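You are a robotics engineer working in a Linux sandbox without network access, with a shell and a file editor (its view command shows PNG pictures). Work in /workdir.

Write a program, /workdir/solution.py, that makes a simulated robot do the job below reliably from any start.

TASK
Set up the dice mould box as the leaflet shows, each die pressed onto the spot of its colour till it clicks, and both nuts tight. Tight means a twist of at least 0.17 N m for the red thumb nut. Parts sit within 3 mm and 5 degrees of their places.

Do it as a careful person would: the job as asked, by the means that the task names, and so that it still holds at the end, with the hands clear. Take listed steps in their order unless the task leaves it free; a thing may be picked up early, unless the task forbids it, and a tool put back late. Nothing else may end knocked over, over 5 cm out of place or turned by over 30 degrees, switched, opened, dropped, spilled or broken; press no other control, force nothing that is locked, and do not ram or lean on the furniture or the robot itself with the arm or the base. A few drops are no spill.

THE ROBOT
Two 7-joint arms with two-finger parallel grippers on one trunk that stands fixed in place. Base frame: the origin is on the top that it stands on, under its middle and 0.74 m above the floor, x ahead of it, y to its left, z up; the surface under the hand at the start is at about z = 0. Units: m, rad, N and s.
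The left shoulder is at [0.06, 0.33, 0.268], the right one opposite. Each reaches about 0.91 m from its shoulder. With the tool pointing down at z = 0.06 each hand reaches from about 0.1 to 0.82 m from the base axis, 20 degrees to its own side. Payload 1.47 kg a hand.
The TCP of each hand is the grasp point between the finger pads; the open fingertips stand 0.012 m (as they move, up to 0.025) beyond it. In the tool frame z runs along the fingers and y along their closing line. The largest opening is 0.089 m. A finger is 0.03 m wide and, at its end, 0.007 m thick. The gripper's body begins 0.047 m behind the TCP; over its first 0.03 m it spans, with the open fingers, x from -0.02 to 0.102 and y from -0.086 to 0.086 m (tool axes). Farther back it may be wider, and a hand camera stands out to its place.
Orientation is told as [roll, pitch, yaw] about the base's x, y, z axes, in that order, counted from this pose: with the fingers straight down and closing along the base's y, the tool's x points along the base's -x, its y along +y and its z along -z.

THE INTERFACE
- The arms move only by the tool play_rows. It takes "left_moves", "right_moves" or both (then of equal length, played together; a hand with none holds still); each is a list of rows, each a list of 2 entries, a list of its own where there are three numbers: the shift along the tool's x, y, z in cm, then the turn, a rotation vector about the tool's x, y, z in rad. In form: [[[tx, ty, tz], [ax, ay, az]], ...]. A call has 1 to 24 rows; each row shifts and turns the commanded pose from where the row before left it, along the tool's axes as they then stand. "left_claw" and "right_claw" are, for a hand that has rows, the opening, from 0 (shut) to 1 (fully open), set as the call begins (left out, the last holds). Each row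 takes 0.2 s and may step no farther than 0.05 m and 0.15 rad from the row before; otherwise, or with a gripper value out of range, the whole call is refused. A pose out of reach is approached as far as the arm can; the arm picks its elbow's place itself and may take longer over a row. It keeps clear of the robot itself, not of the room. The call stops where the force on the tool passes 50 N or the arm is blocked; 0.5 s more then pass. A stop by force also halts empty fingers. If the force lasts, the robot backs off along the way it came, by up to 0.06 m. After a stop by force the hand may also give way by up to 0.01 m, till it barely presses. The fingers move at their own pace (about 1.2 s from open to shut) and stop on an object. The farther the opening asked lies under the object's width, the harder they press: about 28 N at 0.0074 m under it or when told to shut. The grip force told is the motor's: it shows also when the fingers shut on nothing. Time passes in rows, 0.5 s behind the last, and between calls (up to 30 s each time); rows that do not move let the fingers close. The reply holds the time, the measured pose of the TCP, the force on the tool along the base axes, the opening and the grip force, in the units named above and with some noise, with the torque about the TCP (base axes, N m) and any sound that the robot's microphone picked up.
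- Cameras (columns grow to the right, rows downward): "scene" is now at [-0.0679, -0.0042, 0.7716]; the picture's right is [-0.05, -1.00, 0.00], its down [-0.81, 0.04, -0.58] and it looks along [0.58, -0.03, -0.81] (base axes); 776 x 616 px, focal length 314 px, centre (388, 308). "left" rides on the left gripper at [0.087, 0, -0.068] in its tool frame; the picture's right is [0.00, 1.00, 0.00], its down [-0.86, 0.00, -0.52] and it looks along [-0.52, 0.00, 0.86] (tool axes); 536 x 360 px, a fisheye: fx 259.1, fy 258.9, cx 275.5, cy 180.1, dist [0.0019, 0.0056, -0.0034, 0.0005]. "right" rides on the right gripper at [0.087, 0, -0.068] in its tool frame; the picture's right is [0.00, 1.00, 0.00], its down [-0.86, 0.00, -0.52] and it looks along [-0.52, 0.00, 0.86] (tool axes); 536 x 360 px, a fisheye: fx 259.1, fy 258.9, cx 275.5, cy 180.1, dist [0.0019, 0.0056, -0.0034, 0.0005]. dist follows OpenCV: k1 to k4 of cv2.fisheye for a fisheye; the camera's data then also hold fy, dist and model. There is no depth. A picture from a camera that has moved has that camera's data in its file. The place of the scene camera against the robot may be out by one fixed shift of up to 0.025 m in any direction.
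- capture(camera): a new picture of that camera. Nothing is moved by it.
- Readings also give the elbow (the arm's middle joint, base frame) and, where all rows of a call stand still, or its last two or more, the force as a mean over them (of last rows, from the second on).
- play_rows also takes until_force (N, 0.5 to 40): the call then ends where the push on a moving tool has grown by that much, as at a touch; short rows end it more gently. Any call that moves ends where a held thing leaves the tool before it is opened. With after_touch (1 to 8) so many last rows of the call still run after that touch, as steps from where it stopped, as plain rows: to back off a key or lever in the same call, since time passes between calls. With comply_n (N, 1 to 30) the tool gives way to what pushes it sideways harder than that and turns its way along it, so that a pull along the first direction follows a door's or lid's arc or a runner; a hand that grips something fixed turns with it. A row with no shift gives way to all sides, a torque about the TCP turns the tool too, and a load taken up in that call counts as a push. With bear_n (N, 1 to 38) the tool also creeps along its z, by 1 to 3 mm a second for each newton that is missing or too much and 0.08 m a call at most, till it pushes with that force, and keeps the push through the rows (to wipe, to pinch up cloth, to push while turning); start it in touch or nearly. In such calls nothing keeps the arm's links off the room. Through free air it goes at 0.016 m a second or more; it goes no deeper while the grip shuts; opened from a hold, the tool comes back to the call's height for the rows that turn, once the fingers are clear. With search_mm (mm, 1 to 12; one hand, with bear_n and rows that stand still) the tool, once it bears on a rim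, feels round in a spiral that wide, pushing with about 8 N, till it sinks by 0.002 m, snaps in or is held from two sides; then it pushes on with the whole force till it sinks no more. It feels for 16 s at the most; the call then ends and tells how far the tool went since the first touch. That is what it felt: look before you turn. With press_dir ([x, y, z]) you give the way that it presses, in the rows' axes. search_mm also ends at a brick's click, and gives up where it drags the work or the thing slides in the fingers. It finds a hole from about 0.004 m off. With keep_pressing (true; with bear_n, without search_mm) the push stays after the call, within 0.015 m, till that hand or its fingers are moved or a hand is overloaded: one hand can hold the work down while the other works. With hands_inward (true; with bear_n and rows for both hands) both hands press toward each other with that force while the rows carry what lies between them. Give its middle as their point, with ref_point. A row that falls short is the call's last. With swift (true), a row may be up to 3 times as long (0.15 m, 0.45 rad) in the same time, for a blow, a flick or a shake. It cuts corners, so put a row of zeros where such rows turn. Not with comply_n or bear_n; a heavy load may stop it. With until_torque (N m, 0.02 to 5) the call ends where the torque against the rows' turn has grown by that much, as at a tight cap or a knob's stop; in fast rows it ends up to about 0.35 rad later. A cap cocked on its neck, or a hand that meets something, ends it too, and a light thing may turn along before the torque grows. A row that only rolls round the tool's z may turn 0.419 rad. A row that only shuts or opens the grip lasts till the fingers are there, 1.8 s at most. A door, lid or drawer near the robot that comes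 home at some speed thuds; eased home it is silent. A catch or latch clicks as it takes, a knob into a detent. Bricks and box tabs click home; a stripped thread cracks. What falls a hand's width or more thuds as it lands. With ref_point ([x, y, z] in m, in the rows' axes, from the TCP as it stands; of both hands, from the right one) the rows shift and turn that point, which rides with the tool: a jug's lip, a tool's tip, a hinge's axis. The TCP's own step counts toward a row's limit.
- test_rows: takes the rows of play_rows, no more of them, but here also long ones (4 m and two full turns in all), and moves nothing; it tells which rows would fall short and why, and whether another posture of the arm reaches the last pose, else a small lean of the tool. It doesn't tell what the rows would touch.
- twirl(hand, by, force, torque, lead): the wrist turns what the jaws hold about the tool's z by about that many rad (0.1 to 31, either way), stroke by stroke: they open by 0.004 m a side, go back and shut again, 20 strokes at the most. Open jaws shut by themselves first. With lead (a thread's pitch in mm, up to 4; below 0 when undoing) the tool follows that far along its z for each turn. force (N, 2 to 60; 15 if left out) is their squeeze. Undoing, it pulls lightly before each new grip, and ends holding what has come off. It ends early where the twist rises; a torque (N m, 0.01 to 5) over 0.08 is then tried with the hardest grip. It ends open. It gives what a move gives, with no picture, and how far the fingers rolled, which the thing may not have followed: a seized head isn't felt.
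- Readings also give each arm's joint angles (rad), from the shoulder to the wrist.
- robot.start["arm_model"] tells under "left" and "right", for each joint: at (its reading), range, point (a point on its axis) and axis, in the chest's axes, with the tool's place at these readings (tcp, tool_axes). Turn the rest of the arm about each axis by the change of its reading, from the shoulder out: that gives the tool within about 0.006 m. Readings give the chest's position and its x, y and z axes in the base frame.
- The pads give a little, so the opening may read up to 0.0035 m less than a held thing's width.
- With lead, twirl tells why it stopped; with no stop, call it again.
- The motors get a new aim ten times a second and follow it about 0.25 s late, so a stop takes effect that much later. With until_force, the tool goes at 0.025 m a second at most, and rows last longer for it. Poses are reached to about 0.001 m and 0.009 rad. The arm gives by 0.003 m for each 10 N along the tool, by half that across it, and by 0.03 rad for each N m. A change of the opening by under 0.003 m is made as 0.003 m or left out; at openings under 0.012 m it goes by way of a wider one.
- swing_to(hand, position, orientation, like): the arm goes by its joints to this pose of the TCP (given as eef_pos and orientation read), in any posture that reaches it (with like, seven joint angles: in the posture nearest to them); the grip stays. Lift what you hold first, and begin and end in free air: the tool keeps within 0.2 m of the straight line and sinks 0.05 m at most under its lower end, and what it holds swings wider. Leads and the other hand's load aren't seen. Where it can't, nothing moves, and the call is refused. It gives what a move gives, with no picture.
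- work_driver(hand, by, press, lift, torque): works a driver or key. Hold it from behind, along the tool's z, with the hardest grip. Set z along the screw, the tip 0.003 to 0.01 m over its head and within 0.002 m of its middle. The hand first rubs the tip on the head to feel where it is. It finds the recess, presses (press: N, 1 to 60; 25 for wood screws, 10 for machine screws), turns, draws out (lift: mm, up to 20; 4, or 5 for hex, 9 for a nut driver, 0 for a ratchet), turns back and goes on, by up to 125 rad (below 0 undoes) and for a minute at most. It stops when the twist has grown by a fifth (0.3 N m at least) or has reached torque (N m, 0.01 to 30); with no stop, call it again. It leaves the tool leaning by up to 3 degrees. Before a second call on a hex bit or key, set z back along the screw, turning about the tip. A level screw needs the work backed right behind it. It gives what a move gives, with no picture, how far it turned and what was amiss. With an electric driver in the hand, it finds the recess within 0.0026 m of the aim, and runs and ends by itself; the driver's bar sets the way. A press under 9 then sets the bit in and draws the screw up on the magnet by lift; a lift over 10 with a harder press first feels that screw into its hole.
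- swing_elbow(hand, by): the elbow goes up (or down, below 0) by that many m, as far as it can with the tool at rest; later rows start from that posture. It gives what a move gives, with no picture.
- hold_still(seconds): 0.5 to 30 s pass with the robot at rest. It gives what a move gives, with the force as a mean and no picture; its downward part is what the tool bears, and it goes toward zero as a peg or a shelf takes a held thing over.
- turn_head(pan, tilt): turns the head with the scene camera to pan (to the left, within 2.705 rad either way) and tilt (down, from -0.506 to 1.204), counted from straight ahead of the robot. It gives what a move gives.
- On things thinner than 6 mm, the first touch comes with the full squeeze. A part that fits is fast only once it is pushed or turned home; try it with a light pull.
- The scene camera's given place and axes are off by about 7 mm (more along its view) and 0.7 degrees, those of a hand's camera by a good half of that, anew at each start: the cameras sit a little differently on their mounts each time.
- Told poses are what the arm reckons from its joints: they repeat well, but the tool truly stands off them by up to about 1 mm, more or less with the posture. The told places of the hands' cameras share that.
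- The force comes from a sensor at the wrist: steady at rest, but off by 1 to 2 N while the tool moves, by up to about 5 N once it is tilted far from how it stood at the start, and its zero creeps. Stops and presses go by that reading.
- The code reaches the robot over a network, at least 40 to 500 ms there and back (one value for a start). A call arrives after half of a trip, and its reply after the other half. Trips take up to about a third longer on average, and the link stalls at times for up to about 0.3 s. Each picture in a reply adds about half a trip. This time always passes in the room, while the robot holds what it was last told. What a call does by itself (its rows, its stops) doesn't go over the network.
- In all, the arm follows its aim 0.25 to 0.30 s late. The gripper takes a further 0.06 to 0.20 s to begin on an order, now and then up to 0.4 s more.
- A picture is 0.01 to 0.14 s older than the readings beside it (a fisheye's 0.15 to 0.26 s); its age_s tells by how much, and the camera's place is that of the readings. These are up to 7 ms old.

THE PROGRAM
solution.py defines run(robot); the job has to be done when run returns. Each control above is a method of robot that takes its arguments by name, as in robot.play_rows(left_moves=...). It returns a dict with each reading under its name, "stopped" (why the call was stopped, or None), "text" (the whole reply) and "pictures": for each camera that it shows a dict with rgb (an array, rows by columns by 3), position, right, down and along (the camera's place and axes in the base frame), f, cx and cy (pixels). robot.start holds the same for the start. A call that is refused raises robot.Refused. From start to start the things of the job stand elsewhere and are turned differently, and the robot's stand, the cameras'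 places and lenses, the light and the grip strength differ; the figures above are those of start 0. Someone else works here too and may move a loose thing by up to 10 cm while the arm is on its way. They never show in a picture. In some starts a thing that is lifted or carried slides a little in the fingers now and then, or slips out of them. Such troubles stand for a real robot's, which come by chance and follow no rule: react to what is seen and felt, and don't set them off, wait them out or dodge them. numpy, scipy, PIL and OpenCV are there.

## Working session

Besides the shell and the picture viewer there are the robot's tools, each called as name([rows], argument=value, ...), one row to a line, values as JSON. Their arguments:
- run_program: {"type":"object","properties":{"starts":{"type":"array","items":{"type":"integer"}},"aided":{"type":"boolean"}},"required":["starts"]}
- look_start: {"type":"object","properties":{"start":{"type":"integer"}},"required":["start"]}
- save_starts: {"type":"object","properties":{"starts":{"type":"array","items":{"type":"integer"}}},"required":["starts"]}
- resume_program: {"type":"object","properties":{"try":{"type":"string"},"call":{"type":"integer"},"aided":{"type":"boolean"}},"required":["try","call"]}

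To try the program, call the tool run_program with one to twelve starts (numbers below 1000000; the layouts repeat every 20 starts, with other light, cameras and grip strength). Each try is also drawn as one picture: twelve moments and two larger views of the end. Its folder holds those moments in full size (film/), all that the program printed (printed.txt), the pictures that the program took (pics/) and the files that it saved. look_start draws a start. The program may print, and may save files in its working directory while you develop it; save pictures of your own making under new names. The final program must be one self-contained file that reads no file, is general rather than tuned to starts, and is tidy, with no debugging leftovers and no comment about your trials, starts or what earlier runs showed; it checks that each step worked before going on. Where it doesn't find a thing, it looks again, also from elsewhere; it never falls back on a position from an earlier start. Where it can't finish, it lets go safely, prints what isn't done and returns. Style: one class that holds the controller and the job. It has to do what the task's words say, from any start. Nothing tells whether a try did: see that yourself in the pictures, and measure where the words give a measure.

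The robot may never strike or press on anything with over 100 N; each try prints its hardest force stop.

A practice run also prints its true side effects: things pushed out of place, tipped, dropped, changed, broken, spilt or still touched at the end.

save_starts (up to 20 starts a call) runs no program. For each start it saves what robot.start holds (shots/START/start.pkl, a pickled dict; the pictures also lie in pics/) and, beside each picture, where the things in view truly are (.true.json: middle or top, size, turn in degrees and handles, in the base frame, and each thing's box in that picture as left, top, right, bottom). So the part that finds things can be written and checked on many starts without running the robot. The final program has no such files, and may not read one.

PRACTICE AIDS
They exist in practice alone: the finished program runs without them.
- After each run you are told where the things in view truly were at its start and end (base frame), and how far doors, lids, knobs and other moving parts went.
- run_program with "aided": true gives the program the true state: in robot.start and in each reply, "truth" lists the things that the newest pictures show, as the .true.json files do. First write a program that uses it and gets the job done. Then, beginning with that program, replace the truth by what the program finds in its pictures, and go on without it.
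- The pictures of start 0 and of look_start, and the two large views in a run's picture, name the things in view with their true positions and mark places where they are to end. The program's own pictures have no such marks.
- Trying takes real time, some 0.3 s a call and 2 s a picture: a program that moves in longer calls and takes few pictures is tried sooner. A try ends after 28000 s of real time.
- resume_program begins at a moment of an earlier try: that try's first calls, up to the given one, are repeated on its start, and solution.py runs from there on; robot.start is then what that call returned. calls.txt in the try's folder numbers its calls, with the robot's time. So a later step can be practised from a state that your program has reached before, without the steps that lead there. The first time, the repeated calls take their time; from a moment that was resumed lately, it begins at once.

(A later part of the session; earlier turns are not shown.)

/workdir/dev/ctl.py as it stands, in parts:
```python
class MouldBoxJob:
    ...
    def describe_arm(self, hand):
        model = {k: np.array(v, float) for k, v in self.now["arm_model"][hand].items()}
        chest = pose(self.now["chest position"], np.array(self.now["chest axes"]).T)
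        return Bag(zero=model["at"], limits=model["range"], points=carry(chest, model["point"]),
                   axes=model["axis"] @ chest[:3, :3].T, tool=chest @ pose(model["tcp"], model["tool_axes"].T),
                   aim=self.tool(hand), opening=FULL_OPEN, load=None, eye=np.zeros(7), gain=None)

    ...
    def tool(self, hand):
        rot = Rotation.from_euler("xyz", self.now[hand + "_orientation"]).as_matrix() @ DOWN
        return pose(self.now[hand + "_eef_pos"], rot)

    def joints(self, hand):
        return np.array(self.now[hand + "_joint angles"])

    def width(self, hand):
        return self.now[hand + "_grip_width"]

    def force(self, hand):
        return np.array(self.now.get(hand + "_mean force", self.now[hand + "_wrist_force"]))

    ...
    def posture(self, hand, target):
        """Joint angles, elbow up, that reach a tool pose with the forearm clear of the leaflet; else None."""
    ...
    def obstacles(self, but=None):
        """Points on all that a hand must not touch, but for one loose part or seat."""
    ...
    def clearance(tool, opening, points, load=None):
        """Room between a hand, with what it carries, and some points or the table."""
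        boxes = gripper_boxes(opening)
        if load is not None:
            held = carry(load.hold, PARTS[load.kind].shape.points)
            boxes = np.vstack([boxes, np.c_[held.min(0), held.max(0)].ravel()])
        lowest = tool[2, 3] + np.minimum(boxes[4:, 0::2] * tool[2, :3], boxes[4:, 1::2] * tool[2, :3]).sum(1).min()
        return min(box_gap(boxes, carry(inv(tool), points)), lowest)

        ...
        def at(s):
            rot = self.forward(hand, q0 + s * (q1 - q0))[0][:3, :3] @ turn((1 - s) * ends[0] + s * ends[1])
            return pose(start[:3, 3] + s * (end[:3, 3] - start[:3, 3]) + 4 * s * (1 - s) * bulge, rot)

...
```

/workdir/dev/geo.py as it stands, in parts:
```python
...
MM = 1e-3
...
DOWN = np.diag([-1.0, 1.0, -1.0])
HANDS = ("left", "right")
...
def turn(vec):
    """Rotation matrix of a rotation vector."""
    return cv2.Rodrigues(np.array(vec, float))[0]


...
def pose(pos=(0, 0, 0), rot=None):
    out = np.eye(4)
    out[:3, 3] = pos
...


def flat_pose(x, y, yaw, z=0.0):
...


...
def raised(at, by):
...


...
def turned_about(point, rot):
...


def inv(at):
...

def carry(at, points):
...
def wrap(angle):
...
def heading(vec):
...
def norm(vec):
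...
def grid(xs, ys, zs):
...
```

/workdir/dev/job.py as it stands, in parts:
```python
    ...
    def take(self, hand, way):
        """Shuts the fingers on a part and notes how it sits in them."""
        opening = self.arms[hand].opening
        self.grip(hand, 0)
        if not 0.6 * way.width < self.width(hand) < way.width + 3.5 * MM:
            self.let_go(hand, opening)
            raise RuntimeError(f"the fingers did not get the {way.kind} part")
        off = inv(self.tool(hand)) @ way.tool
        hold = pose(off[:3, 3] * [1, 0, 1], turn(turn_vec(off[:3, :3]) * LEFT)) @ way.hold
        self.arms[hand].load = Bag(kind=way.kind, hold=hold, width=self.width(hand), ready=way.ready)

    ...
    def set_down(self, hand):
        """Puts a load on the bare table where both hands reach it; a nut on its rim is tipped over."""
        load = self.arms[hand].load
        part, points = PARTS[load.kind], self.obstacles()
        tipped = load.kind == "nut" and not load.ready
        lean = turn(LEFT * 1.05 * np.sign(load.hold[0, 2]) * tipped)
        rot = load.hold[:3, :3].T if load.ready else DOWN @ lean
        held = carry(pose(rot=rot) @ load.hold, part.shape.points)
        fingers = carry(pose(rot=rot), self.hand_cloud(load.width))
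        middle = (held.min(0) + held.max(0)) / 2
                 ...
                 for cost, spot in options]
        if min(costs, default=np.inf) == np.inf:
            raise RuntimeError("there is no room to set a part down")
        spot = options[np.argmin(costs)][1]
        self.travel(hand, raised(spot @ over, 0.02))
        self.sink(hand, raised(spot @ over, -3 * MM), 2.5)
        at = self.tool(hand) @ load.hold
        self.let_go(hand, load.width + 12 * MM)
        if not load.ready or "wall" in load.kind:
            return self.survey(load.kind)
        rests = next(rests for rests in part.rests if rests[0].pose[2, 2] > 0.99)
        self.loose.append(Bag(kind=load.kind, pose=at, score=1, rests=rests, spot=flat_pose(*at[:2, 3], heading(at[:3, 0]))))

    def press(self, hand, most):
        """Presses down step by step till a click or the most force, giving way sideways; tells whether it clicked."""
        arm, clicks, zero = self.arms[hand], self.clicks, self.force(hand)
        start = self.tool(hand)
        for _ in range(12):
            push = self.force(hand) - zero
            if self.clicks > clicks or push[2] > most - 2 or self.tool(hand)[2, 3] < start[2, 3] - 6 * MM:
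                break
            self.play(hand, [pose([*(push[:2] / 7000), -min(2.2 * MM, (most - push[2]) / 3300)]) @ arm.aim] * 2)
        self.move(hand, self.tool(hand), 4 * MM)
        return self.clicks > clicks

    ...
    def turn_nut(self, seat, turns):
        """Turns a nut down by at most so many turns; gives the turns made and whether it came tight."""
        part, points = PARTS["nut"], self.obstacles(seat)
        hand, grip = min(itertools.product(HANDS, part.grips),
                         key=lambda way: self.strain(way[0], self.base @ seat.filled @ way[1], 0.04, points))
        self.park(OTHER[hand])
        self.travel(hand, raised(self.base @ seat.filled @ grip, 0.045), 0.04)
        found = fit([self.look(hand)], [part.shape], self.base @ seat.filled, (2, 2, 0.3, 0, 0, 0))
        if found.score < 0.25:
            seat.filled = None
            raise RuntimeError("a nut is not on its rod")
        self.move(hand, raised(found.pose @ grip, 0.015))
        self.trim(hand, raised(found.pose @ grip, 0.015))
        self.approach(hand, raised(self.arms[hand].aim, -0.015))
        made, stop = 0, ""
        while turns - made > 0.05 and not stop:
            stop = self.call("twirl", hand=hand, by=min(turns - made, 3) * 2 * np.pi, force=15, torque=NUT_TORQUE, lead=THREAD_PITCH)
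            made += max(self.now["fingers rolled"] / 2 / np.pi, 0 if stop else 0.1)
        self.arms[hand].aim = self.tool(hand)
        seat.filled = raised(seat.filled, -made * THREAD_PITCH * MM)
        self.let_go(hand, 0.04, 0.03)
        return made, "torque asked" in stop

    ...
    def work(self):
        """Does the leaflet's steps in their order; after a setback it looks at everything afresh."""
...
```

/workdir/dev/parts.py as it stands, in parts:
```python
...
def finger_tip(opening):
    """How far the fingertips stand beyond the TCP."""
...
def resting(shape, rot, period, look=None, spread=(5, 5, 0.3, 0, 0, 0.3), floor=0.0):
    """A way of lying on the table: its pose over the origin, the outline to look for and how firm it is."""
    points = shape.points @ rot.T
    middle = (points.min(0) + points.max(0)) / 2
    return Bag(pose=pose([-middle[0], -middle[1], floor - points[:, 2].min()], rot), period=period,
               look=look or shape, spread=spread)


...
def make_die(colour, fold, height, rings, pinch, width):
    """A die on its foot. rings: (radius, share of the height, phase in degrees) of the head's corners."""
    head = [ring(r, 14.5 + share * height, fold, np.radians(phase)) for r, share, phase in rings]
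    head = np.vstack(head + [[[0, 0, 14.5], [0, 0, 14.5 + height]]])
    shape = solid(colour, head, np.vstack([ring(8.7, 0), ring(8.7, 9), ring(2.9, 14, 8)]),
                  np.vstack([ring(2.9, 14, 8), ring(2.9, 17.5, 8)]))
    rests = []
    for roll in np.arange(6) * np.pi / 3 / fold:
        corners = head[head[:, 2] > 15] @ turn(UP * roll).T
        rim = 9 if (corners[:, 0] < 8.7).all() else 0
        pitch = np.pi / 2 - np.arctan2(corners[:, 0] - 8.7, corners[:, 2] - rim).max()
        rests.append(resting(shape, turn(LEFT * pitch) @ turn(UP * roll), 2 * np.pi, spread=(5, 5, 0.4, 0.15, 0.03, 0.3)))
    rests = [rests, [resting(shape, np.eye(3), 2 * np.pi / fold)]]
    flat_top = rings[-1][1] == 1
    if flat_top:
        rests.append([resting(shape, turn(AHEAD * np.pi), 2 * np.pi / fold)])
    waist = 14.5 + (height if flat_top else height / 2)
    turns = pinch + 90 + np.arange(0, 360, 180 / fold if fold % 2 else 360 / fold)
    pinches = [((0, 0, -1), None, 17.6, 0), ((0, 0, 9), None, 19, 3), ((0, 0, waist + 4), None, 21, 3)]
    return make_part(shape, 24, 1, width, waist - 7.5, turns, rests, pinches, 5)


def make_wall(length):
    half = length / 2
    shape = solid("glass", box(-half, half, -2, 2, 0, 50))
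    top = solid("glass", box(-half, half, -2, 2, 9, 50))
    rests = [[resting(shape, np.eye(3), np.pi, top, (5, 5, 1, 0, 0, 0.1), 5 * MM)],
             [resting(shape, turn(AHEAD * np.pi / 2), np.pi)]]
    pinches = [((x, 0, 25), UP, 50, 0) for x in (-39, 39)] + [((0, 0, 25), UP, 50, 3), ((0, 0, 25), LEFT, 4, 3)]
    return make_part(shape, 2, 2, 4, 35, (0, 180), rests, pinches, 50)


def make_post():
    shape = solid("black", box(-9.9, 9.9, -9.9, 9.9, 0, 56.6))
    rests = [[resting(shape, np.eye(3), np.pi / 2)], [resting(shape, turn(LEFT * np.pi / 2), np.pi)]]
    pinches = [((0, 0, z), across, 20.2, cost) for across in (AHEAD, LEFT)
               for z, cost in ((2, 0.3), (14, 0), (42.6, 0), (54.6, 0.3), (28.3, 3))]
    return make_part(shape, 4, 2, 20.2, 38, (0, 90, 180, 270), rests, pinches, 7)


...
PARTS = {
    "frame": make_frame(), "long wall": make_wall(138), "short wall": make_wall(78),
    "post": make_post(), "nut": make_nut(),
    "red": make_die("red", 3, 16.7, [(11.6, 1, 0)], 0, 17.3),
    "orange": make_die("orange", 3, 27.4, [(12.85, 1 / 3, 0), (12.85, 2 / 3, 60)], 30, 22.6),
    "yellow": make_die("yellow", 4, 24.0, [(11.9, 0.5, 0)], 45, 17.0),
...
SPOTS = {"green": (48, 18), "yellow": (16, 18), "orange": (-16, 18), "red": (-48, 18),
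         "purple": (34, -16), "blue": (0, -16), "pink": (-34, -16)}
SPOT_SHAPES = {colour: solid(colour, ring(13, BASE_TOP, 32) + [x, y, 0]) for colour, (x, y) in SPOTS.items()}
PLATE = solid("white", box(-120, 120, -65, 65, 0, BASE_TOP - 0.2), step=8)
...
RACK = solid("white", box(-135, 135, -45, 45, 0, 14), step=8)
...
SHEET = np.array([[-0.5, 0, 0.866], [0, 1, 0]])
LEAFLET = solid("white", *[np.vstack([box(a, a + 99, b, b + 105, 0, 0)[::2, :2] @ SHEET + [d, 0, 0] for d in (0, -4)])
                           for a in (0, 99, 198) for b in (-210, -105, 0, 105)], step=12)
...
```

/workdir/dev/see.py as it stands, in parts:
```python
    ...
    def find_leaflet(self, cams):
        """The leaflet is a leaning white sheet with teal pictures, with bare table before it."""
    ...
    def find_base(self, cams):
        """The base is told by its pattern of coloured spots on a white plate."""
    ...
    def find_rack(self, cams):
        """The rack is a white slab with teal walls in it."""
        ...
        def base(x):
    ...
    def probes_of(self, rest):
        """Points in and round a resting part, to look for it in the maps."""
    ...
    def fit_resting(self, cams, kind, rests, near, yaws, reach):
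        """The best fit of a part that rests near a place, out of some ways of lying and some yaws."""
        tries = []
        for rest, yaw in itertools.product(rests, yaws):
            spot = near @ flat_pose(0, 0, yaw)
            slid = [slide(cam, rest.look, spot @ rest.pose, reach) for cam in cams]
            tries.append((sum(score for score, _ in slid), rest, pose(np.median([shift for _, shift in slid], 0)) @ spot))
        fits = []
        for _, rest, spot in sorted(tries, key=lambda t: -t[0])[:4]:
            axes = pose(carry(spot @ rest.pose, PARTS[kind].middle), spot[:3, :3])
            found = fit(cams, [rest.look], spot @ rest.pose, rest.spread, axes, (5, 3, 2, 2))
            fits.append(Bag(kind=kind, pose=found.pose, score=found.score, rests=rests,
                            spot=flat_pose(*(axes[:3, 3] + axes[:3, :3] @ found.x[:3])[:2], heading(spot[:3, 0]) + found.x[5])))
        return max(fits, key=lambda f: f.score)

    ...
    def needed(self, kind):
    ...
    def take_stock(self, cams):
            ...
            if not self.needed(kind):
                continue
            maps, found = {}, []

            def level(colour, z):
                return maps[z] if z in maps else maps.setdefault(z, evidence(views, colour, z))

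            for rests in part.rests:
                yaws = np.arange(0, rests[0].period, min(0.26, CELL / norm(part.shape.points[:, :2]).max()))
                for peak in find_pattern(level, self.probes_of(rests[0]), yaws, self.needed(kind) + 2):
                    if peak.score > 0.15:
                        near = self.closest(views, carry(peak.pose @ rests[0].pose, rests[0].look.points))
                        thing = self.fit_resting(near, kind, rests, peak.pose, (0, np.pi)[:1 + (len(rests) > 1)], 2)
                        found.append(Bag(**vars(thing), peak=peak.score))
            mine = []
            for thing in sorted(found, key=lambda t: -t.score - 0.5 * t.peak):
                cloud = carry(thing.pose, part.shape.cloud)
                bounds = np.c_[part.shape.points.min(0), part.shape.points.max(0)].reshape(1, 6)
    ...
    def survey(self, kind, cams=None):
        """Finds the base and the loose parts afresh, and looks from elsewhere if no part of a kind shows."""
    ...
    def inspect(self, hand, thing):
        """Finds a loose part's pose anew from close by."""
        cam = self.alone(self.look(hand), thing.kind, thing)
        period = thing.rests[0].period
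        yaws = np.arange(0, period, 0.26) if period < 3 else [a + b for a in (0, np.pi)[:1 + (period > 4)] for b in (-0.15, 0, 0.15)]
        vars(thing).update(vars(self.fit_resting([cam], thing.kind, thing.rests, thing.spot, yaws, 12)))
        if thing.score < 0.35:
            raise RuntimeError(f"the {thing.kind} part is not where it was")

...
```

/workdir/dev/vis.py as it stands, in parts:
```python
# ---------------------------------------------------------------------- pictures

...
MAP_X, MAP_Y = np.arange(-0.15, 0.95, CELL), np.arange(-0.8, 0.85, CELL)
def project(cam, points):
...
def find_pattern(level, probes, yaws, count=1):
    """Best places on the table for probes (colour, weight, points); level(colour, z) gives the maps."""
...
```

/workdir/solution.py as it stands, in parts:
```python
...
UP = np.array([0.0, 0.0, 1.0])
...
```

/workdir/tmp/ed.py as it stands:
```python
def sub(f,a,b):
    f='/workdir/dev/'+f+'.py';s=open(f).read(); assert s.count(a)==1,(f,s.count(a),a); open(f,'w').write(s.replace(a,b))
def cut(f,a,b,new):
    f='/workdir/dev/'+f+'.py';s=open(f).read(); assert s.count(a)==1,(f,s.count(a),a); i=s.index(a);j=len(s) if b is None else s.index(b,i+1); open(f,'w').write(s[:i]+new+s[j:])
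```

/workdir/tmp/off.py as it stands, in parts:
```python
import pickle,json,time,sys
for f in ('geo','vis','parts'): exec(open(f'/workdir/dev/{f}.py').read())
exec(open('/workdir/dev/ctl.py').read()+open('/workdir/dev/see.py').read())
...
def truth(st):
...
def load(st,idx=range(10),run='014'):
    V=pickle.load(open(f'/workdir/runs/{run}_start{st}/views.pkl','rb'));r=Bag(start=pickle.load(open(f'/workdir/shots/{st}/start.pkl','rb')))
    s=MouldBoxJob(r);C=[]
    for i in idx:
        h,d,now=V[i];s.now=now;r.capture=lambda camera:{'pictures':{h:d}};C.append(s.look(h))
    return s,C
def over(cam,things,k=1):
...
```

```bash
cd /workdir; export OMP_NUM_THREADS=1 OPENBLAS_NUM_THREADS=1; cat > dev/mk.sh <<'E'
#!/bin/sh
# usage: mk.sh [debug files...]
cd /workdir/dev; cat geo.py vis.py parts.py ctl.py see.py job.py "$@" > /workdir/solution.py; python -m py_compile /workdir/solution.py && wc -l /workdir/solution.py
E
cat > dev/dbg.py <<'E'


import pickle, sys, time, traceback
np.set_printoptions(precision=1, suppress=True, linewidth=200)
LOG = open("log.txt", "w")
SAVE = True
def log(*a): print(*a, file=LOG, flush=True)
def xyz(T): return (T[:3, 3] * 1e3)
Plain = MouldBoxJob
class MouldBoxJob(Plain):
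    depth = 0; ncall = 0; npic = 0
    def t(s): return "%4d %6.1f" % (s.ncall, s.now["time_s"]) + "  " * s.depth
    def call(s, control, **k):
        stop = Plain.call(s, control, **k); s.ncall += 1
        h = k.get("hand") or ("left" if "left_moves" in k else "right")
        o = {a: v for a, v in k.items() if not a.endswith(("_moves", "position", "orientation", "like", "hand"))}
        log(s.t(), ".", control[:5], h[0], len(k.get(h + "_moves", ())), " ".join("%s=%.2g" % (a[-5:], v) for a, v in o.items()), xyz(s.tool(h)), "F", s.force(h), "w%.1f" % (s.width(h) * 1e3),
            stop[:110], s.now.get("heard", ""), s.now.get("fingers rolled", ""))
        return stop
    def look(s, hand):
        raw = {}
        robot = s.robot
        def capture(camera):
            raw.update(robot.capture(camera=camera)); return raw
        s.robot = Bag(capture=capture)
        try: cam = Plain.look(s, hand)
        finally: s.robot = robot
        s.ncall += 1; s.npic += 1; cam.n = s.npic
        if SAVE:
            d = dict(raw["pictures"][hand]); d["rgb"] = cv2.imencode(".webp", d["rgb"], [cv2.IMWRITE_WEBP_QUALITY, 101])[1]
            now = {k: v for k, v in s.now.items() if k not in ("pictures", "text")}
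            def plain(t): return Bag(**{k: v for k, v in vars(t).items() if k != "rests"}, ri=next((i for i, r in enumerate(PARTS[t.kind].rests) if r is t.rests), None))
            state = dict(arms=s.arms, steps=s.steps, base=s.base, leaflet=s.leaflet, rack=s.rack, loose=[plain(t) for t in s.loose])
            with open("views%d.pkl" % (s.npic // 60), "ab") as f: pickle.dump((s.npic, hand, d, now, state, raw.get("truth")), f)
        s.truth = raw.get("truth")
        log(s.t(), "pic", s.npic, hand)
        return cam
    def true_in(s, kind, near):
        T = [np.array(t["centre"]) for t in getattr(s, "truth", None) or () if all(w in t["name"] for w in kind.split()) and "centre" in t]
        return (min(T, key=lambda p: norm(p - near)) - near) * 1e3 if T else ""
    def take_stock(s, cams):
        r = Plain.take_stock(s, cams)
        log(s.t(), "stock", " | ".join("%s %s %.2f z%.1f" % (t.kind, (carry(t.pose, PARTS[t.kind].middle) * 1e3).round().astype(int), t.score, t.pose[2, 2]) for t in s.loose)); return r
    def inspect(s, hand, thing):
        p = carry(thing.pose, PARTS[thing.kind].middle)
        try: Plain.inspect(s, hand, thing)
        finally:
            q = carry(thing.pose, PARTS[thing.kind].middle); log(s.t(), "inspect", thing.kind, "%.2f" % thing.score, (q - p) * 1e3, "truth", s.true_in(thing.kind, q))
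    def refit_load(s, hand, cams):
        f = Plain.refit_load(s, hand, cams); l = s.arms[hand].load
        log(s.t(), "load", l.kind, len(cams), "%.2f seen %.2f" % (f.score, f.seen), f.x * 1e3, "truth", s.true_in(l.kind, carry(s.tool(hand) @ l.hold, PARTS[l.kind].middle))); return f
    def refit_base(s, cams, spread=2.0):
        b = s.base; r = Plain.refit_base(s, cams, spread)
        log(s.t(), "base", r, "%.2f" % LAST[0].score, xyz(s.base) - xyz(b), "%.1f" % (wrap(heading(s.base[:3, 0]) - heading(b[:3, 0])) * 1e3)); return r
    def calibrate(s, hand):
        r = Plain.calibrate(s, hand); log(s.t(), "eye", hand, len(r), s.arms[hand].eye * 1e3, xyz(s.base), np.degrees(heading(s.base[:3, 0]))); return r
    def choose(s, *a):
        w = Plain.choose(s, *a); log(s.t(), "choose", w.kind, w.hand, w.ready, "%.1f" % w.cost, xyz(w.tool), "open %.0f" % (w.opening * 1e3)); return w
    def plan_meeting(s, giver):
        t = time.process_time(); m = Plain.plan_meeting(s, giver); log(s.t(), "meeting", m and ("%.1f" % m.cost, xyz(m.offer), m.offer[:3, 2]), "cpu %.1f" % (time.process_time() - t)); return m
def traced(name):
    def method(s, *a, **k):
        log(s.t(), name, *[x if isinstance(x, (str, int, float)) else getattr(x, "kind", "") for x in a]); s.depth += 1
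        try:
            r = getattr(Plain, name)(s, *a, **k)
            if r is not None: log(s.t(), name, "->", r)
            return r
        except RuntimeError as e:
            log(s.t(), "!!", name, e); raise
        finally: s.depth -= 1
    setattr(MouldBoxJob, name, method)
for name in "fill put_in hand_over set_down survey lower_in press feel_top turn_nut free_hands get_ready".split(): traced(name)
LAST = [None]; plain_fit = fit
def fit(*a, **k):
    LAST[0] = plain_fit(*a, **k); return LAST[0]
def run(robot):
    job = MouldBoxJob(robot)
    try: job.work()
    except Exception:
        log(traceback.format_exc()); print(traceback.format_exc()[-600:])
    print("t=%.0f calls=%d pics=%d cpu=%.0f" % (job.now["time_s"], job.ncall, job.npic, time.process_time()))
E
cat > tmp/mock.py <<'E'
import sys,os,pickle
exec(open('/workdir/tmp/off.py').read())
exec(''.join(open(f'/workdir/dev/{f}.py').read() for f in ('ctl','see','job')))
RGB=dict(red=(.75,.1,.1),orange=(.9,.4,.08),yellow=(.9,.75,.1),green=(.15,.6,.2),teal=(.1,.6,.62),blue=(.12,.3,.8),purple=(.45,.2,.7),pink=(.9,.5,.7),white=(.82,.82,.82),black=(.08,.08,.08),glass=(.4,.58,.63))
class Mock:
    class Refused(Exception): pass
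    def __init__(m,st,seed,drop):
        f=f'/workdir/tmp/world{st}.pkl'
        if not os.path.exists(f):
            s,C=load(st);s.find_leaflet(C);s.find_base(C);s.find_rack(C);s.take_stock(C)
            pickle.dump((s.leaflet,s.base,s.rack,[(t.kind,t.pose) for t in s.loose],s.free_table),open(f,'wb'))
        m.leaflet,m.base,m.rack,L,m.free=pickle.load(open(f,'rb'));m.things=[Bag(kind=k,pose=p,by={},snapped=False,turned=0) for k,p in L]
        m.start=pickle.load(open(f'/workdir/shots/{st}/start.pkl','rb'));m.k=MouldBoxJob(m);m.rng=np.random.default_rng(seed);m.drop=drop
        m.cmd={h:m.k.tool(h) for h in HANDS};m.at=dict(m.cmd);m.w={h:.089 for h in HANDS};m.q={h:m.k.joints(h) for h in HANDS};m.t=0;m.F={h:0 for h in HANDS}
        m.lens=m.start['pictures']['left'];m.mount=inv(m.cmd['left'])@pose(m.lens['position'],np.array([m.lens[k] for k in('right','down','along')]).T)
        m.eye={h:pose(m.rng.normal(0,.002,3),turn(m.rng.normal(0,.004,3))) for h in HANDS}
    def reply(m,stop=None,**k):
        r=dict(time_s=m.t,stopped=stop,**k)
        for h in HANDS:
            q=m.k.posture(h,m.at[h]);m.q[h]=m.q[h] if q is None else q
            r.update({h+'_eef_pos':m.at[h][:3,3],h+'_orientation':Rotation.from_matrix(m.at[h][:3,:3]@DOWN).as_euler('xyz'),h+'_joint angles':m.q[h],h+'_grip_width':m.w[h],h+'_wrist_force':[0,0,m.F[h]]})
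        return r
    def held(m,h): return next((t for t in m.things if h in t.by),None)
    def place(m,h):
        T=m.cmd[h];t=m.held(h);pen=0;heard={}
        if t:
            P=T@t.by[h];part=PARTS[t.kind];low=carry(P,part.shape.points)[:,2].min();l=carry(inv(m.base),carry(P,part.middle));floor=.005 if 'wall' in t.kind and norm(P[:2,3]-m.rack[:2,3])<.12 else 0
            for s in m.k.seats:
                if s.kind==t.kind and norm(l[:2]-s.pose[:2,3])<.02: floor=s.pose[2,3]+(0 if norm(l[:2]-s.pose[:2,3])<.002 else part.entry)
            pen=max(floor-low,0) if len(t.by)==1 else 0
        else:
            for o in m.things:
                c=carry(inv(T),carry(o.pose,PARTS[o.kind].shape.cloud));tip=finger_tip(m.w[h])
                u=(abs(c[:,0])<.015)&(abs(c[:,1])>m.w[h]/2-1e-4)&(abs(c[:,1])<m.w[h]/2+.007)&(c[:,2]<tip)&(c[:,2]>tip-.03)
                if u.any() and tip-c[u,2].min()>pen: pen=tip-c[u,2].min();t=o
        m.F[h]=pen*3300;m.at[h]=raised(T,pen)
        if t and h in t.by: t.pose=m.at[h]@t.by[h]
        if t and t.kind in SPOTS and m.F[h]>m.snap and not t.snapped and abs(t.pose[2,3]-.0141)<.002: t.snapped=True;m.heard={'heard':'snap'}
    def claw(m,h,w):
        t=m.held(h)
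        if t and w>m.w[h]:
            del t.by[h]
            if not t.by and t.kind=='nut' and abs(t.pose[2,2])<.95: t.pose=flat_pose(*t.pose[:2,3],0)
        elif t: return
        elif w<m.w[h]:
            for o in m.things:
                c=carry(inv(m.at[h]),carry(o.pose,PARTS[o.kind].shape.cloud));u=(abs(c[:,0])<.015)&(abs(c[:,1])<m.w[h]/2)&(c[:,2]<finger_tip(np.ptp(c[:,1]).clip(0,.05)))&(c[:,2]>-.017)
                if u.any() and np.ptp(c[u,1])>w:
                    w=np.ptp(c[u,1]);o.by[h]=pose([0,-(c[u,1].max()+c[u,1].min())/2,0])@inv(m.at[h])@o.pose;o.n=m.rng.integers(8,20) if m.rng.random()<m.drop else 1e9;break
        m.w[h]=w
    def play_rows(m,until_force=None,bear_n=None,search_mm=None,**k):
        h='left' if 'left_moves' in k else 'right';m.heard={};m.t+=.7;F0=m.F[h];assert 1<=len(k[h+'_moves'])<=24
        if h+'_claw' in k: m.claw(h,k[h+'_claw']*.089);m.t+=.3
        for sh,ro in k[h+'_moves']:
            if norm(sh)>5 or norm(ro)>.15: raise m.Refused('step %.1f %.2f'%(norm(sh),norm(ro)))
            m.cmd[h]=m.cmd[h]@pose(np.array(sh)/100,turn(ro));m.place(h);m.t+=.2;t=m.held(h)
            if t and len(t.by)==1 and norm(sh)>1:
                t.n-=1
                if t.n<0:
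                    del t.by[h];m.w[h]=0;rs=PARTS[t.kind].rests;rs=rs[0 if t.kind in SPOTS or t.kind=='frame' else 1]
                    p=np.argwhere(m.free>.07 if 'wall' in t.kind or t.kind=='frame' else m.free>.035);p=np.c_[MAP_X[p[:,0]],MAP_Y[p[:,1]]];p=p[(p[:,0]>.25)];p=p[norm(p-t.pose[:2,3]+m.rng.normal(0,.03,2)).argmin()]
                    t.pose=flat_pose(*p,m.rng.uniform(0,7))@rs[0].pose;return m.reply(f'stopped ({h} hand): the held thing left the tool')
            if until_force and m.F[h]-F0>until_force: m.cmd[h]=m.at[h];m.place(h);return m.reply('changed by as much as was asked',**m.heard)
            if m.F[h]>50: m.cmd[h]=m.at[h];m.place(h);return m.reply('force')
        return m.reply(**m.heard)
    def swing_to(m,hand,position,orientation,like):
        m.cmd[hand]=pose(position,Rotation.from_euler('xyz',orientation).as_matrix()@DOWN);m.place(hand);m.t+=3;return m.reply()
    def twirl(m,hand,by,force,torque,lead):
        t=min((t for t in m.things if t.kind=='nut'),key=lambda t:norm(t.pose[:3,3]-m.at[hand][:3,3]));a=min(by,37-t.turned);t.turned+=a;m.t+=4*a+3
        t.pose=raised(t.pose,-a/6283);m.cmd[hand]=raised(m.cmd[hand],-a/6283);m.w[hand]=.038;m.place(hand)
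        return m.reply('rose to the torque asked for' if a<by else None,**{'fingers rolled':a})
    def capture(m,camera):
        L=m.lens;told=m.at[camera]@m.mount;cam=Bag(pose=told@m.eye[camera],dist=np.array(L['dist']),focal=2*np.array([L['f'],L['fy']]),centre=2*np.array([L['cx'],L['cy']])+.5)
        im=np.zeros((720,1072,3),np.float32)+np.float32([.62,.55,.41])
        def draw(sh,T,c=None):
            px=project(cam,carry(T,sh.cloud))
            for p in sh.patches:
                if (carry(inv(cam.pose)@T,sh.cloud[p])[:,2]>0).any(): cv2.fillConvexPoly(im,cv2.convexHull(np.round(px[p]*8).astype(np.int32)),RGB[c or sh.colour],shift=3)
        draw(LEAFLET,m.leaflet)
        for y in range(-170,170,60): draw(Bag(cloud=grid((25,65),(y,y+45),(0,))[:,:2]@SHEET*MM,patches=[np.arange(4)]),m.leaflet,'teal')
        draw(RACK,m.rack);draw(PLATE,m.base)
        for s in SPOT_SHAPES.values(): draw(s,m.base)
        for t in sorted(m.things,key=lambda t:-norm(carry(t.pose,PARTS[t.kind].middle)-cam.pose[:3,3])):
            inrack='wall' in t.kind and abs(t.pose[2,3]-.005)<.003 and t.pose[2,2]>.9
            draw(PARTS[t.kind].rests[0][0].look if inrack else PARTS[t.kind].shape,t.pose)
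        im=cv2.resize(im,(536,360),interpolation=cv2.INTER_AREA)
        return {'pictures':{camera:{**L,'rgb':(im*255).astype('uint8'),'position':told[:3,3],'right':told[:3,0],'down':told[:3,1],'along':told[:3,2]}}}
st=int(sys.argv[1]);drop=float(sys.argv[2]) if len(sys.argv)>2 else 0;seed=int(sys.argv[3]) if len(sys.argv)>3 else 0
m=Mock(st,seed,drop);m.snap=12 if st%2 else 30
os.makedirs(f'/workdir/tmp/mock{st}',exist_ok=True);os.chdir(f'/workdir/tmp/mock{st}')
exec(open('/workdir/dev/dbg.py').read());SAVE=False
print('== start',st);run(m)
E
(timeout 550 python tmp/mock.py 0 > tmp/o1.txt 2>&1 & timeout 550 python tmp/mock.py 11 > tmp/o2.txt 2>&1; wait); tail -n 12 tmp/o1.txt tmp/o2.txt
```

```text
==> tmp/o1.txt <==
Setback: the fingers did not get the short wall part
Setback: the fingers did not get the short wall part
Setback: the fingers did not get the short wall part
Setback: the fingers did not get the short wall part
Setback: the fingers did not get the short wall part
Setback: the fingers did not get the short wall part
Setback: the fingers did not get the short wall part
Setback: the fingers did not get the short wall part
Setback: the fingers did not get the short wall part
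Setback: the fingers did not get the short wall part
Not done: short wall, short wall, frame, nut, nut, tightening the nuts.
t=2072 calls=1420 pics=438 cpu=93

==> tmp/o2.txt <==
Setback: the short wall part does not go into its seat
Setback: force
Setback: force
Setback: the short wall part does not go into its seat
Setback: the short wall part does not go into its seat
Setback: the short wall part does not go into its seat
Setback: the base is not where it was
Setback: force
Setback: the short wall part does not go into its seat
Setback: the short wall part does not go into its seat
Not done: short wall, short wall, frame, nut, nut, tightening the nuts.
t=3519 calls=2468 pics=731 cpu=175
```

```bash
cd /workdir; grep -v ' \. \|pic ' tmp/mock0/log.txt | cut -c1-170 | sed -n '1,36p'; grep -n -m1 -B22 '!!' tmp/mock0/log.txt | cut -c1-170;  grep -n -m1 -B25 '!!' tmp/mock11/log.txt | cut -c1-170
```

```text
   0    0.0 get_ready
  38   55.0   eye left 6 [ 0.3 -0.5  1.4  0.4 -1.9 -1.5  2.7] [525.  10.   0.] -147.82334354804445
  51   78.5   eye right 6 [ 2.4  2.3 -0.9 -2.2 -1.6 -0.2  1.3] [525.1  10.    0. ] -147.9505561367502
  53   85.5   survey green 
  53   85.5     base True 0.75 [-0.1 -0.  -0. ] 0.3
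  53   85.5     stock frame [ 434 -305    4] 0.81 z1.0 | long wall [491 380  29] 0.57 z1.0 | long wall [435 375  29] 0.55 z1.0 | short wall [408 264   2] 0.19 z0.0 | shor
  53   85.5 fill green
  53   85.5   choose green right False 4.4 [ 671.3 -360.6   25.9] open 34
  55   89.5   inspect green 0.94 [-0.4 -0.2  0.7] truth 
  55   89.5   choose green right False 3.5 [ 671.2 -361.    26.8] open 34
  58   95.2   meeting ('1.9', array([ 640. , -225.3,   43.6]), array([ 0. ,  0.7, -0.7])) cpu 0.4
  58   95.2   hand_over right 
  61  104.4     load green 1 0.97 seen 0.62 [ 0.1 -0.   0.1  6.1  0.3 -0.4] truth 
  64  110.7     load green 2 0.91 seen 0.77 [-0.2  0.2  0.1 -2.1 -6.  -6.7] truth 
  71  124.2   put_in left green
  73  127.7     base True 0.70 [-0.2 -0.2 -0. ] 1.8
  73  127.7     load green 1 0.98 seen 0.77 [  0.9   0.2  -0.4   2.  -13.2  -3.9] truth 
  73  127.7     lower_in left  0.005
  75  131.5       lower_in -> True
  75  131.5     press left 24
  80  137.2       press -> False
  82  139.7     feel_top left  0.0375
  85  144.8       feel_top -> 3.887061897087096e-05
  85  144.8     press left 42
  91  151.8       press -> True
  92  152.9 fill yellow
  92  152.9   choose yellow left False 3.9 [ 526.7 -213.3   26.2] open 34
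  94  155.5   inspect yellow 0.94 [-0.5 -1.5  0.5] truth 
  94  155.5   choose yellow left False 3.6 [ 526.2 -214.8   26.8] open 34
  97  161.2   meeting ('1.3', array([ 640. , -223.9,   43.2]), array([-0. , -0.7, -0.7])) cpu 0.0
  97  161.2   hand_over left 
  99  164.1     load yellow 1 0.97 seen 0.65 [ 0.2  0.2  0.  -3.  -2.9 -0.7] truth 
 102  168.6     load yellow 2 0.89 seen 0.78 [-0.2 -0.2  0.1  3.3 -3.6  8.3] truth 
 109  182.3   put_in right yellow
 111  185.4     base True 0.52 [ 0.1  0.2 -0. ] -5.0
 111  185.4     load yellow 1 0.89 seen 0.51 [ 0.6 -0.1 -0.   3.  -6.3  4.5] truth 
577- 388  630.8   . play_ l 1 _claw=0.22 [491.  371.1 105.7] F [0 0 0] w20.0   
578- 389  634.1   . play_ l 13 force=5 [491.  371.1  65.7] F [0 0 0] w20.0   
579- 390  635.3   . play_ l 1 _claw=0 [491.  371.1  66.8] F [0.  0.  3.8] w4.0   
580- 390  635.3   put_in left long wall
581- 391  640.8     . play_ l 24  [548.6 -28.4 170. ] F [0 0 0] w4.0   
582- 392  641.7     . play_ l 1  [548.6 -28.4 143.5] F [0 0 0] w4.0   
583- 393  641.7     pic 61 left
584- 393  641.7     base True 0.60 [ 0.1  0.1 -0. ] 6.1
585- 393  641.7     load long wall 1 0.01 seen 0.38 [-0.  -0.   0.2 -0.2 -2.  -0.9] truth 
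586- 393  641.7     lower_in left  0.05
587- 394  642.8       . play_ l 2  [549.  -28.1 129.5] F [0 0 0] w4.0   
588- 395  645.3       . play_ l 9 force=4 [549.  -28.1 117.5] F [0 0 0] w4.0   
589- 396  649.8       . play_ l 19 force=5 [549.  -28.1  72.5] F [0 0 0] w4.0   
590- 396  649.8       lower_in -> True
591- 397  651.0     . play_ l 1 _claw=0.13 [549.  -28.1  72.5] F [0 0 0] w12.0   
592- 398  652.3     . play_ l 3  [549.  -28.1 107.5] F [0 0 0] w12.0   
593- 398  652.3     feel_top left  0.05 0.0
594- 399  653.5       . play_ l 1 _claw=0 [549.  -28.1 101.4] F [0 0 0] w0.0   
595- 400  654.7       . play_ l 1 _claw=0 [549.  -28.1 101.4] F [0 0 0] w0.0   
596- 401  657.8       . play_ l 12 force=3 [549.  -28.1  86.1] F [0. 0. 0.] w0.0 changed by as much as was asked  
597- 401  657.8       feel_top -> -0.003287634264743197
598- 402  658.9     . play_ l 2  [549.  -28.1 116.1] F [0 0 0] w0.0   
599: 402  658.9     !! put_in the long wall part is not home
352- 246  427.9     load blue 1 0.15 seen 0.73 [ -0.6   0.6  -0.4 -38.9 -48.  -15.1] truth 
353- 246  427.9     lower_in left  0.005
354- 247  429.4       . play_ l 4  [ 540.7 -147.8   66.8] F [0 0 0] w21.8   
355- 248  431.3       . play_ l 9 force=4 [ 540.7 -147.8   60.4] F [0. 0. 0.] w21.8 changed by as much as was asked  
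356- 249  432.4       . play_ l 2 ear_n=8 ch_mm=3 [ 540.7 -147.8   60.4] F [0. 0. 0.] w21.8   
357- 249  432.4       lower_in -> False
358- 250  433.9     . play_ l 4  [ 540.7 -147.8  102.8] F [0 0 0] w21.8   
359- 251  433.9     pic 59 left
360- 251  433.9     base True 0.53 [ 0.   0.1 -0. ] 0.5
361- 251  433.9     load blue 1 0.14 seen 0.73 [ -0.6   0.6  -0.3 -38.6 -49.5 -15.5] truth 
362- 251  433.9     lower_in left  0.005
363- 252  435.4       . play_ l 4  [ 540.7 -147.8   66.8] F [0 0 0] w21.8   
364- 253  437.3       . play_ l 9 force=4 [ 540.7 -147.8   60.4] F [0. 0. 0.] w21.8 changed by as much as was asked  
365- 254  438.4       . play_ l 2 ear_n=8 ch_mm=3 [ 540.7 -147.8   60.4] F [0. 0. 0.] w21.8   
366- 254  438.4       lower_in -> False
367- 255  439.9     . play_ l 4  [ 540.7 -147.8  102.8] F [0 0 0] w21.8   
368- 256  439.9     pic 60 left
369- 256  439.9     base True 0.54 [ 0. -0. -0.] 0.2
370- 256  439.9     load blue 1 0.14 seen 0.73 [ -0.6   0.6  -0.3 -38.3 -49.4 -15.4] truth 
371- 256  439.9     lower_in left  0.005
372- 257  441.4       . play_ l 4  [ 540.8 -147.8   66.8] F [0 0 0] w21.8   
373- 258  443.3       . play_ l 9 force=4 [ 540.8 -147.8   60.4] F [0. 0. 0.] w21.8 changed by as much as was asked  
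374- 259  444.4       . play_ l 2 ear_n=8 ch_mm=3 [ 540.8 -147.8   60.4] F [0. 0. 0.] w21.8   
375- 259  444.4       lower_in -> False
376- 260  445.9     . play_ l 4  [ 540.8 -147.8  102.8] F [0 0 0] w21.8   
377: 260  445.9     !! put_in the blue part does not go into its seat
```

```bash
cd /workdir; export OMP_NUM_THREADS=1 OPENBLAS_NUM_THREADS=1; python - <<'E'
exec(open('tmp/off.py').read())
for st in (0,11):
    L=pickle.load(open(f'tmp/world{st}.pkl','rb'))[3]
    print([(k,(carry(p,PARTS[k].middle)*1e3).round().tolist()) for k,p in L if 'wall' in k])
E
grep -m1 stock tmp/mock11/log.txt | cut -c1-900; grep -v ' \. \|pic ' tmp/mock11/log.txt | grep -m1 -A14 'fill blue' | cut -c1-170;  grep '!!' tmp/mock11/log.txt | cut -c13-90 | head -12
```

```text
[('long wall', [488.0, 271.0, 26.0]), ('long wall', [431.0, 273.0, 26.0]), ('short wall', [492.0, 410.0, 29.0]), ('short wall', [437.0, 405.0, 29.0])]
[('long wall', [504.0, 152.0, 29.0]), ('long wall', [448.0, 153.0, 27.0]), ('short wall', [449.0, 287.0, 29.0]), ('short wall', [504.0, 286.0, 29.0])]
  53   85.5     stock frame [ 428 -396    4] 0.75 z1.0 | long wall [449 153  27] 0.84 z1.0 | long wall [504 152  30] 0.82 z1.0 | short wall [504 286  29] 0.90 z1.0 | short wall [449 287  28] 0.86 z1.0 | post [538 367  28] 0.88 z1.0 | post [351  16  28] 0.90 z1.0 | post [568 263  28] 0.87 z1.0 | post [357  75  28] 0.88 z1.0 | nut [608  97   6] 0.92 z1.0 | nut [350 214   6] 0.81 z1.0 | red [ 357 -162   15] 0.65 z1.0 | orange [ 615 -491   11] 0.80 z0.1 | yellow [ 605 -332   10] 0.38 z0.1 | green [ 456 -557   10] 0.83 z0.1 | pink [ 243 -318   10] 0.74 z0.1 | blue [ 320 -239   10] 0.53 z0.0 | purple [ 553 -424   10] 0.84 z0.1
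 191  329.0 fill blue
 191  329.0   choose blue left False 5.4 [ 336.6 -219.8   29.1] open 34
 193  331.4   inspect blue 0.95 [3.2 3.7 0.4] truth 
 193  331.4   choose blue left False 7.2 [ 313.6 -245.2   29.9] open 26
 196  339.0   inspect blue 0.96 [0.3 0.2 0.1] truth 
 196  339.0   choose blue left False 6.4 [ 313.8 -245.1   29.9] open 26
 199  344.7   meeting None cpu 0.0
 199  344.7   set_down left
 203  355.8     survey blue
 225  384.2       base True 0.71 [-0.5 -0.6 -0. ] -2.8
 225  384.2       stock frame [ 427 -396    5] 0.76 z1.0 | long wall [449 153  28] 0.85 z1.0 | long wall [504 152  30] 0.83 z1.0 | short wall [504 286  29] 0.90 z1.0 | sh
 225  384.2 fill blue
 225  384.2   choose blue right False 4.9 [337.7 -61.9  25.8] open 34
 227  388.2   inspect blue 0.47 [-1.6  2.9 -0.1] truth 
 227  388.2   choose blue right False 4.4 [335.1 -59.8  26.3] open 34
    !! put_in the blue part does not go into its seat
  !! fill the blue part does not go into its seat
    !! put_in the blue part does not go into its seat
  !! fill the blue part does not go into its seat
  !! fill the fingers did not get the long wall part
  !! fill the fingers did not get the long wall part
    !! hand_over the fingers did not get the short wall part
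  !! fill the fingers did not get the short wall part
    !! put_in the short wall part does not go into its seat
  !! fill the short wall part does not go into its seat
    !! put_in the short wall part does not go into its seat
  !! fill the short wall part does not go into its seat
```

```bash
cd /workdir; export OMP_NUM_THREADS=1 OPENBLAS_NUM_THREADS=1; python - <<'E'
exec(open('/workdir/tmp/ed.py').read())
sub('parts','''    return Bag(pose=pose([-middle[0], -middle[1], floor - points[:, 2].min()], rot), period=period,
               look=look or shape, spread=spread)''','''    return Bag(pose=pose([-middle[0], -middle[1], floor - points[:, 2].min()], rot), look=look or shape, spread=spread,
               yaws=np.arange(0, period, min(0.26, CELL / norm(shape.points[:, :2]).max())))''')
sub('parts','((0, 0, 9), None, 19, 3), ((0, 0, waist + 4), None, 21, 3)]','((0, 0, 9), None, 19, 7), ((0, 0, waist + 4), None, 21, 7)]')
sub('parts','[((0, 0, 25), UP, 50, 3), ((0, 0, 25), LEFT, 4, 3)]','[((0, 0, 25), UP, 50, 7), ((0, 0, 25), LEFT, 4, 7)]')
sub('parts','(28.3, 3))]','(28.3, 7))]')
sub('see','''                yaws = np.arange(0, rests[0].period, min(0.26, CELL / norm(part.shape.points[:, :2]).max()))
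                for peak in find_pattern(level, self.probes_of(rests[0]), yaws, self.needed(kind) + 2):''','''                for peak in find_pattern(level, self.probes_of(rests[0]), rests[0].yaws, self.needed(kind) + 2):''')
cut('see','''        period = thing.rests[0].period''','''        if thing.score < 0.35''','''        near = pose(carry(thing.pose, PARTS[thing.kind].middle) * [1, 1, 0])
        vars(thing).update(vars(self.fit_resting([cam], thing.kind, thing.rests, near, thing.rests[0].yaws, 12)))
''')
sub('see','''score=found.score, rests=rests,
                            spot=flat_pose(*(axes[:3, 3] + axes[:3, :3] @ found.x[:3])[:2], heading(spot[:3, 0]) + found.x[5])))''','''score=found.score, rests=rests))''')
sub('job','''Bag(kind=way.kind, hold=hold, width=self.width(hand), ready=way.ready)''','''Bag(kind=way.kind, hold=hold, width=self.width(hand), ready=way.ready, taken=way.tool)''')
cut('job','''        """Puts a load on the bare table''','''        held = carry(''','''        """Puts a load on the bare table where both hands reach it; an upright wall or a nut on its rim is tipped over."""
        load = self.arms[hand].load
        part, points = PARTS[load.kind], self.obstacles()
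        rot = load.hold[:3, :3].T if load.ready else load.taken[:3, :3]
        tipped = "wall" in load.kind if load.ready else load.kind == "nut"
        if tipped:
            rot = DOWN @ turn(AHEAD * 0.6 if load.ready else LEFT * 1.05 * np.sign(load.hold[0, 2]))
''')
cut('job','''        if not load.ready or "wall" in load.kind:
            return self.survey''','''    def press(''','''        if tipped:
            return self.survey(load.kind)
        rests = min(part.rests, key=lambda rests: min(abs(rests[0].pose[2, 2] - (at @ flip)[2, 2]) for flip in part.flips))
        self.loose.append(Bag(kind=load.kind, pose=at, score=1, rests=rests))

''')
s=open('/workdir/tmp/mock.py').read()
s=s.replace("m.start=pickle.load","""[t.pose.__setitem__((2,3),t.pose[2,3]-carry(t.pose,PARTS[t.kind].shape.points)[:,2].min()+.005*('wall' in t.kind)) for t in m.things]
        m.start=pickle.load""")
s=s.replace("            if not t.by and t.kind=='nut' and abs(t.pose[2,2])<.95: t.pose=flat_pose(*t.pose[:2,3],0)","""            if not t.by and t.kind=='nut' and abs(t.pose[2,2])<.95: t.pose=flat_pose(*t.pose[:2,3],0)
            if not t.by and 'wall' in t.kind and abs(t.pose[2,2])<.95: t.pose=flat_pose(*t.pose[:2,3],heading(t.pose[:3,0]))@PARTS[t.kind].rests[1][0].pose""")
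s=s.replace("w=np.ptp(c[u,1]);o.by[h]=pose([0,-(c[u,1].max()+c[u,1].min())/2,0])@inv(m.at[h])@o.pose;","""H=inv(m.at[h])@o.pose;w=np.ptp(c[u,1])
                    if 'wall' in o.kind or o.kind in('post','frame'):
                        a=H[:3,abs(H[1,:3]).argmax()];a=a*np.sign(a[1]);H=turned_about(UP*.017,turn(np.cross(a,LEFT)))@H;c=carry(H,PARTS[o.kind].shape.cloud);w=np.ptp(c[u,1])
                    o.by[h]=pose([0,-(c[u,1].max()+c[u,1].min())/2,0])@H;""")
open('/workdir/tmp/mock.py','w').write(s)
E
cat > tmp/mk2.sh <<'E'
# usage: mk2.sh drop starts...
d=$1; shift; export OMP_NUM_THREADS=1 OPENBLAS_NUM_THREADS=1
echo "$@" | tr ' ' '\n' | xargs -P2 -I{} sh -c "timeout 280 python /workdir/tmp/mock.py {} $d > /workdir/tmp/mo{}.txt 2>&1"
for s in "$@"; do uniq -c /workdir/tmp/mo$s.txt | tail -n 9 | cut -c1-160; done
E
sh tmp/mk2.sh 0 0 11 18 19 3 7
```

```text
      1 == start 0
     30 Setback: the fingers did not get the long wall part
      1 Not done: long wall, long wall, short wall, short wall, frame, nut, nut, tightening the nuts.
      1 t=1855 calls=1293 pics=379 cpu=103
      1 == start 11
     30 Setback: the fingers did not get the long wall part
      1 Not done: long wall, long wall, short wall, short wall, frame, nut, nut, tightening the nuts.
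      1 t=1823 calls=1230 pics=380 cpu=107
      1 == start 18
     30 Setback: no post part is in reach
      1 Not done: post, long wall, long wall, short wall, short wall, frame, nut, nut, tightening the nuts.
      1 t=1462 calls=1042 pics=350 cpu=116
      1 == start 19
     30 Setback: the fingers did not get the long wall part
      1 Not done: long wall, long wall, short wall, short wall, frame, nut, nut, tightening the nuts.
      1 t=1845 calls=1241 pics=381 cpu=105
      1 == start 3
     30 Setback: the fingers did not get the long wall part
      1 Not done: long wall, long wall, short wall, short wall, frame, nut, nut, tightening the nuts.
      1 t=1810 calls=1216 pics=379 cpu=108
      1 == start 7
      1 Setback: the red part is not where it was
     29 Setback: the fingers did not get the long wall part
      1 Not done: long wall, long wall, short wall, short wall, frame, nut, nut, tightening the nuts.
      1 t=1785 calls=1220 pics=379 cpu=111
```

```bash
cd /workdir; grep -n -m1 -B12 '!!' tmp/mock3/log.txt | cut -c1-150;  grep -m1 stock tmp/mock18/log.txt | cut -c1-500; grep -m1 -B3 -A3 '!!' tmp/mock7/log.txt | cut -c1-150; python - <<'E'
exec(open('tmp/off.py').read())
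print([(k,(carry(p,PARTS[k].middle)*1e3).round().tolist()) for k,p in pickle.load(open('tmp/world18.pkl','rb'))[3] if k=='post'],[t['centre'] for t in truth(18) if 'post' in t['name']])
E
```

```text
465- 308  550.4     . play_ l 2  [ 527.2 -154.1  119.5] F [0 0 0] w0.0   
466- 308  550.4 fill long wall
467- 308  550.4   choose long wall left True 1.3 [463.  148.5  69.1] open 20
468- 309  554.2   . play_ l 14 _claw=0.22 [463.  148.5 119.1] F [0 0 0] w20.0   
469- 310  554.2   pic 60 left
470- 310  554.2   inspect long wall 0.96 [-0.5  5.5 -2.8] truth 
471- 310  554.2   choose long wall left True 0.6 [462.5 154.   66.3] open 20
472- 311  555.4   . play_ l 1 _claw=0.22 [462.5 154.  106.3] F [0 0 0] w20.0   
473- 312  558.7   . play_ l 13 force=5 [462.5 154.   66.3] F [0 0 0] w20.0   
474- 313  559.9   . play_ l 1 _claw=0 [462.5 154.   66.3] F [0 0 0] w2.4   
475- 314  561.1   . play_ l 1 _claw=0.22 [462.5 154.   66.3] F [0 0 0] w20.0   
476- 315  562.6   . play_ l 4  [462.5 154.  116.3] F [0 0 0] w20.0   
477: 315  562.6   !! fill the fingers did not get the long wall part
  53   84.9     stock frame [232  79   4] 0.70 z1.0 | long wall [604 453  28] 0.88 z1.0 | long wall [637 407  30] 0.65 z1.0 | short wall [709 534  29] 0.93 z1.0 | short wall [743 489  30] 0.86 z1.0 | post [-5 -1 10] 0.92 z-0.0 | post [581 602  28] 0.88 z1.0 | post [332 -14  28] 0.89 z1.0 | post [758 396  28] 0.61 z1.0 | nut [535 492   6] 0.91 z1.0 | nut [581 543   6] 0.84 z1.0 | red [ 151 -113    8] 0.83 z-0.1 | orange [391 378  11] 0.85 z0.1 | yellow [291 -88   8] 0.87 z-0.0 | green [107 232  1
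 147  262.0   . play_ r 11 _claw=0.38 [ 416.1 -229.2   99.5] F [0 0 0] w33.6   
 148  262.0   pic 36 right
 148  262.0   inspect red 0.13 [4.2 0.5 0. ] truth 
 148  262.0   !! fill the red part is not where it was
 148  262.0 free_hands
 149  263.5   . play_ r 4  [ 416.1 -229.2  139.5] F [0 0 0] w33.6   
 150  266.4   . play_ r 11  [ 305.3 -535.8  340. ] F [0 0 0] w33.6   
[('post', [759.0, 398.0, 28.0]), ('post', [331.0, -14.0, 28.0]), ('post', [582.0, 603.0, 28.0]), ('post', [-6.0, -1.0, 10.0])] [[0.331, -0.017, 0.029], [0.806, 0.388, 0.029], [0.757, 0.396, 0.029], [0.582, 0.602, 0.029]]
```

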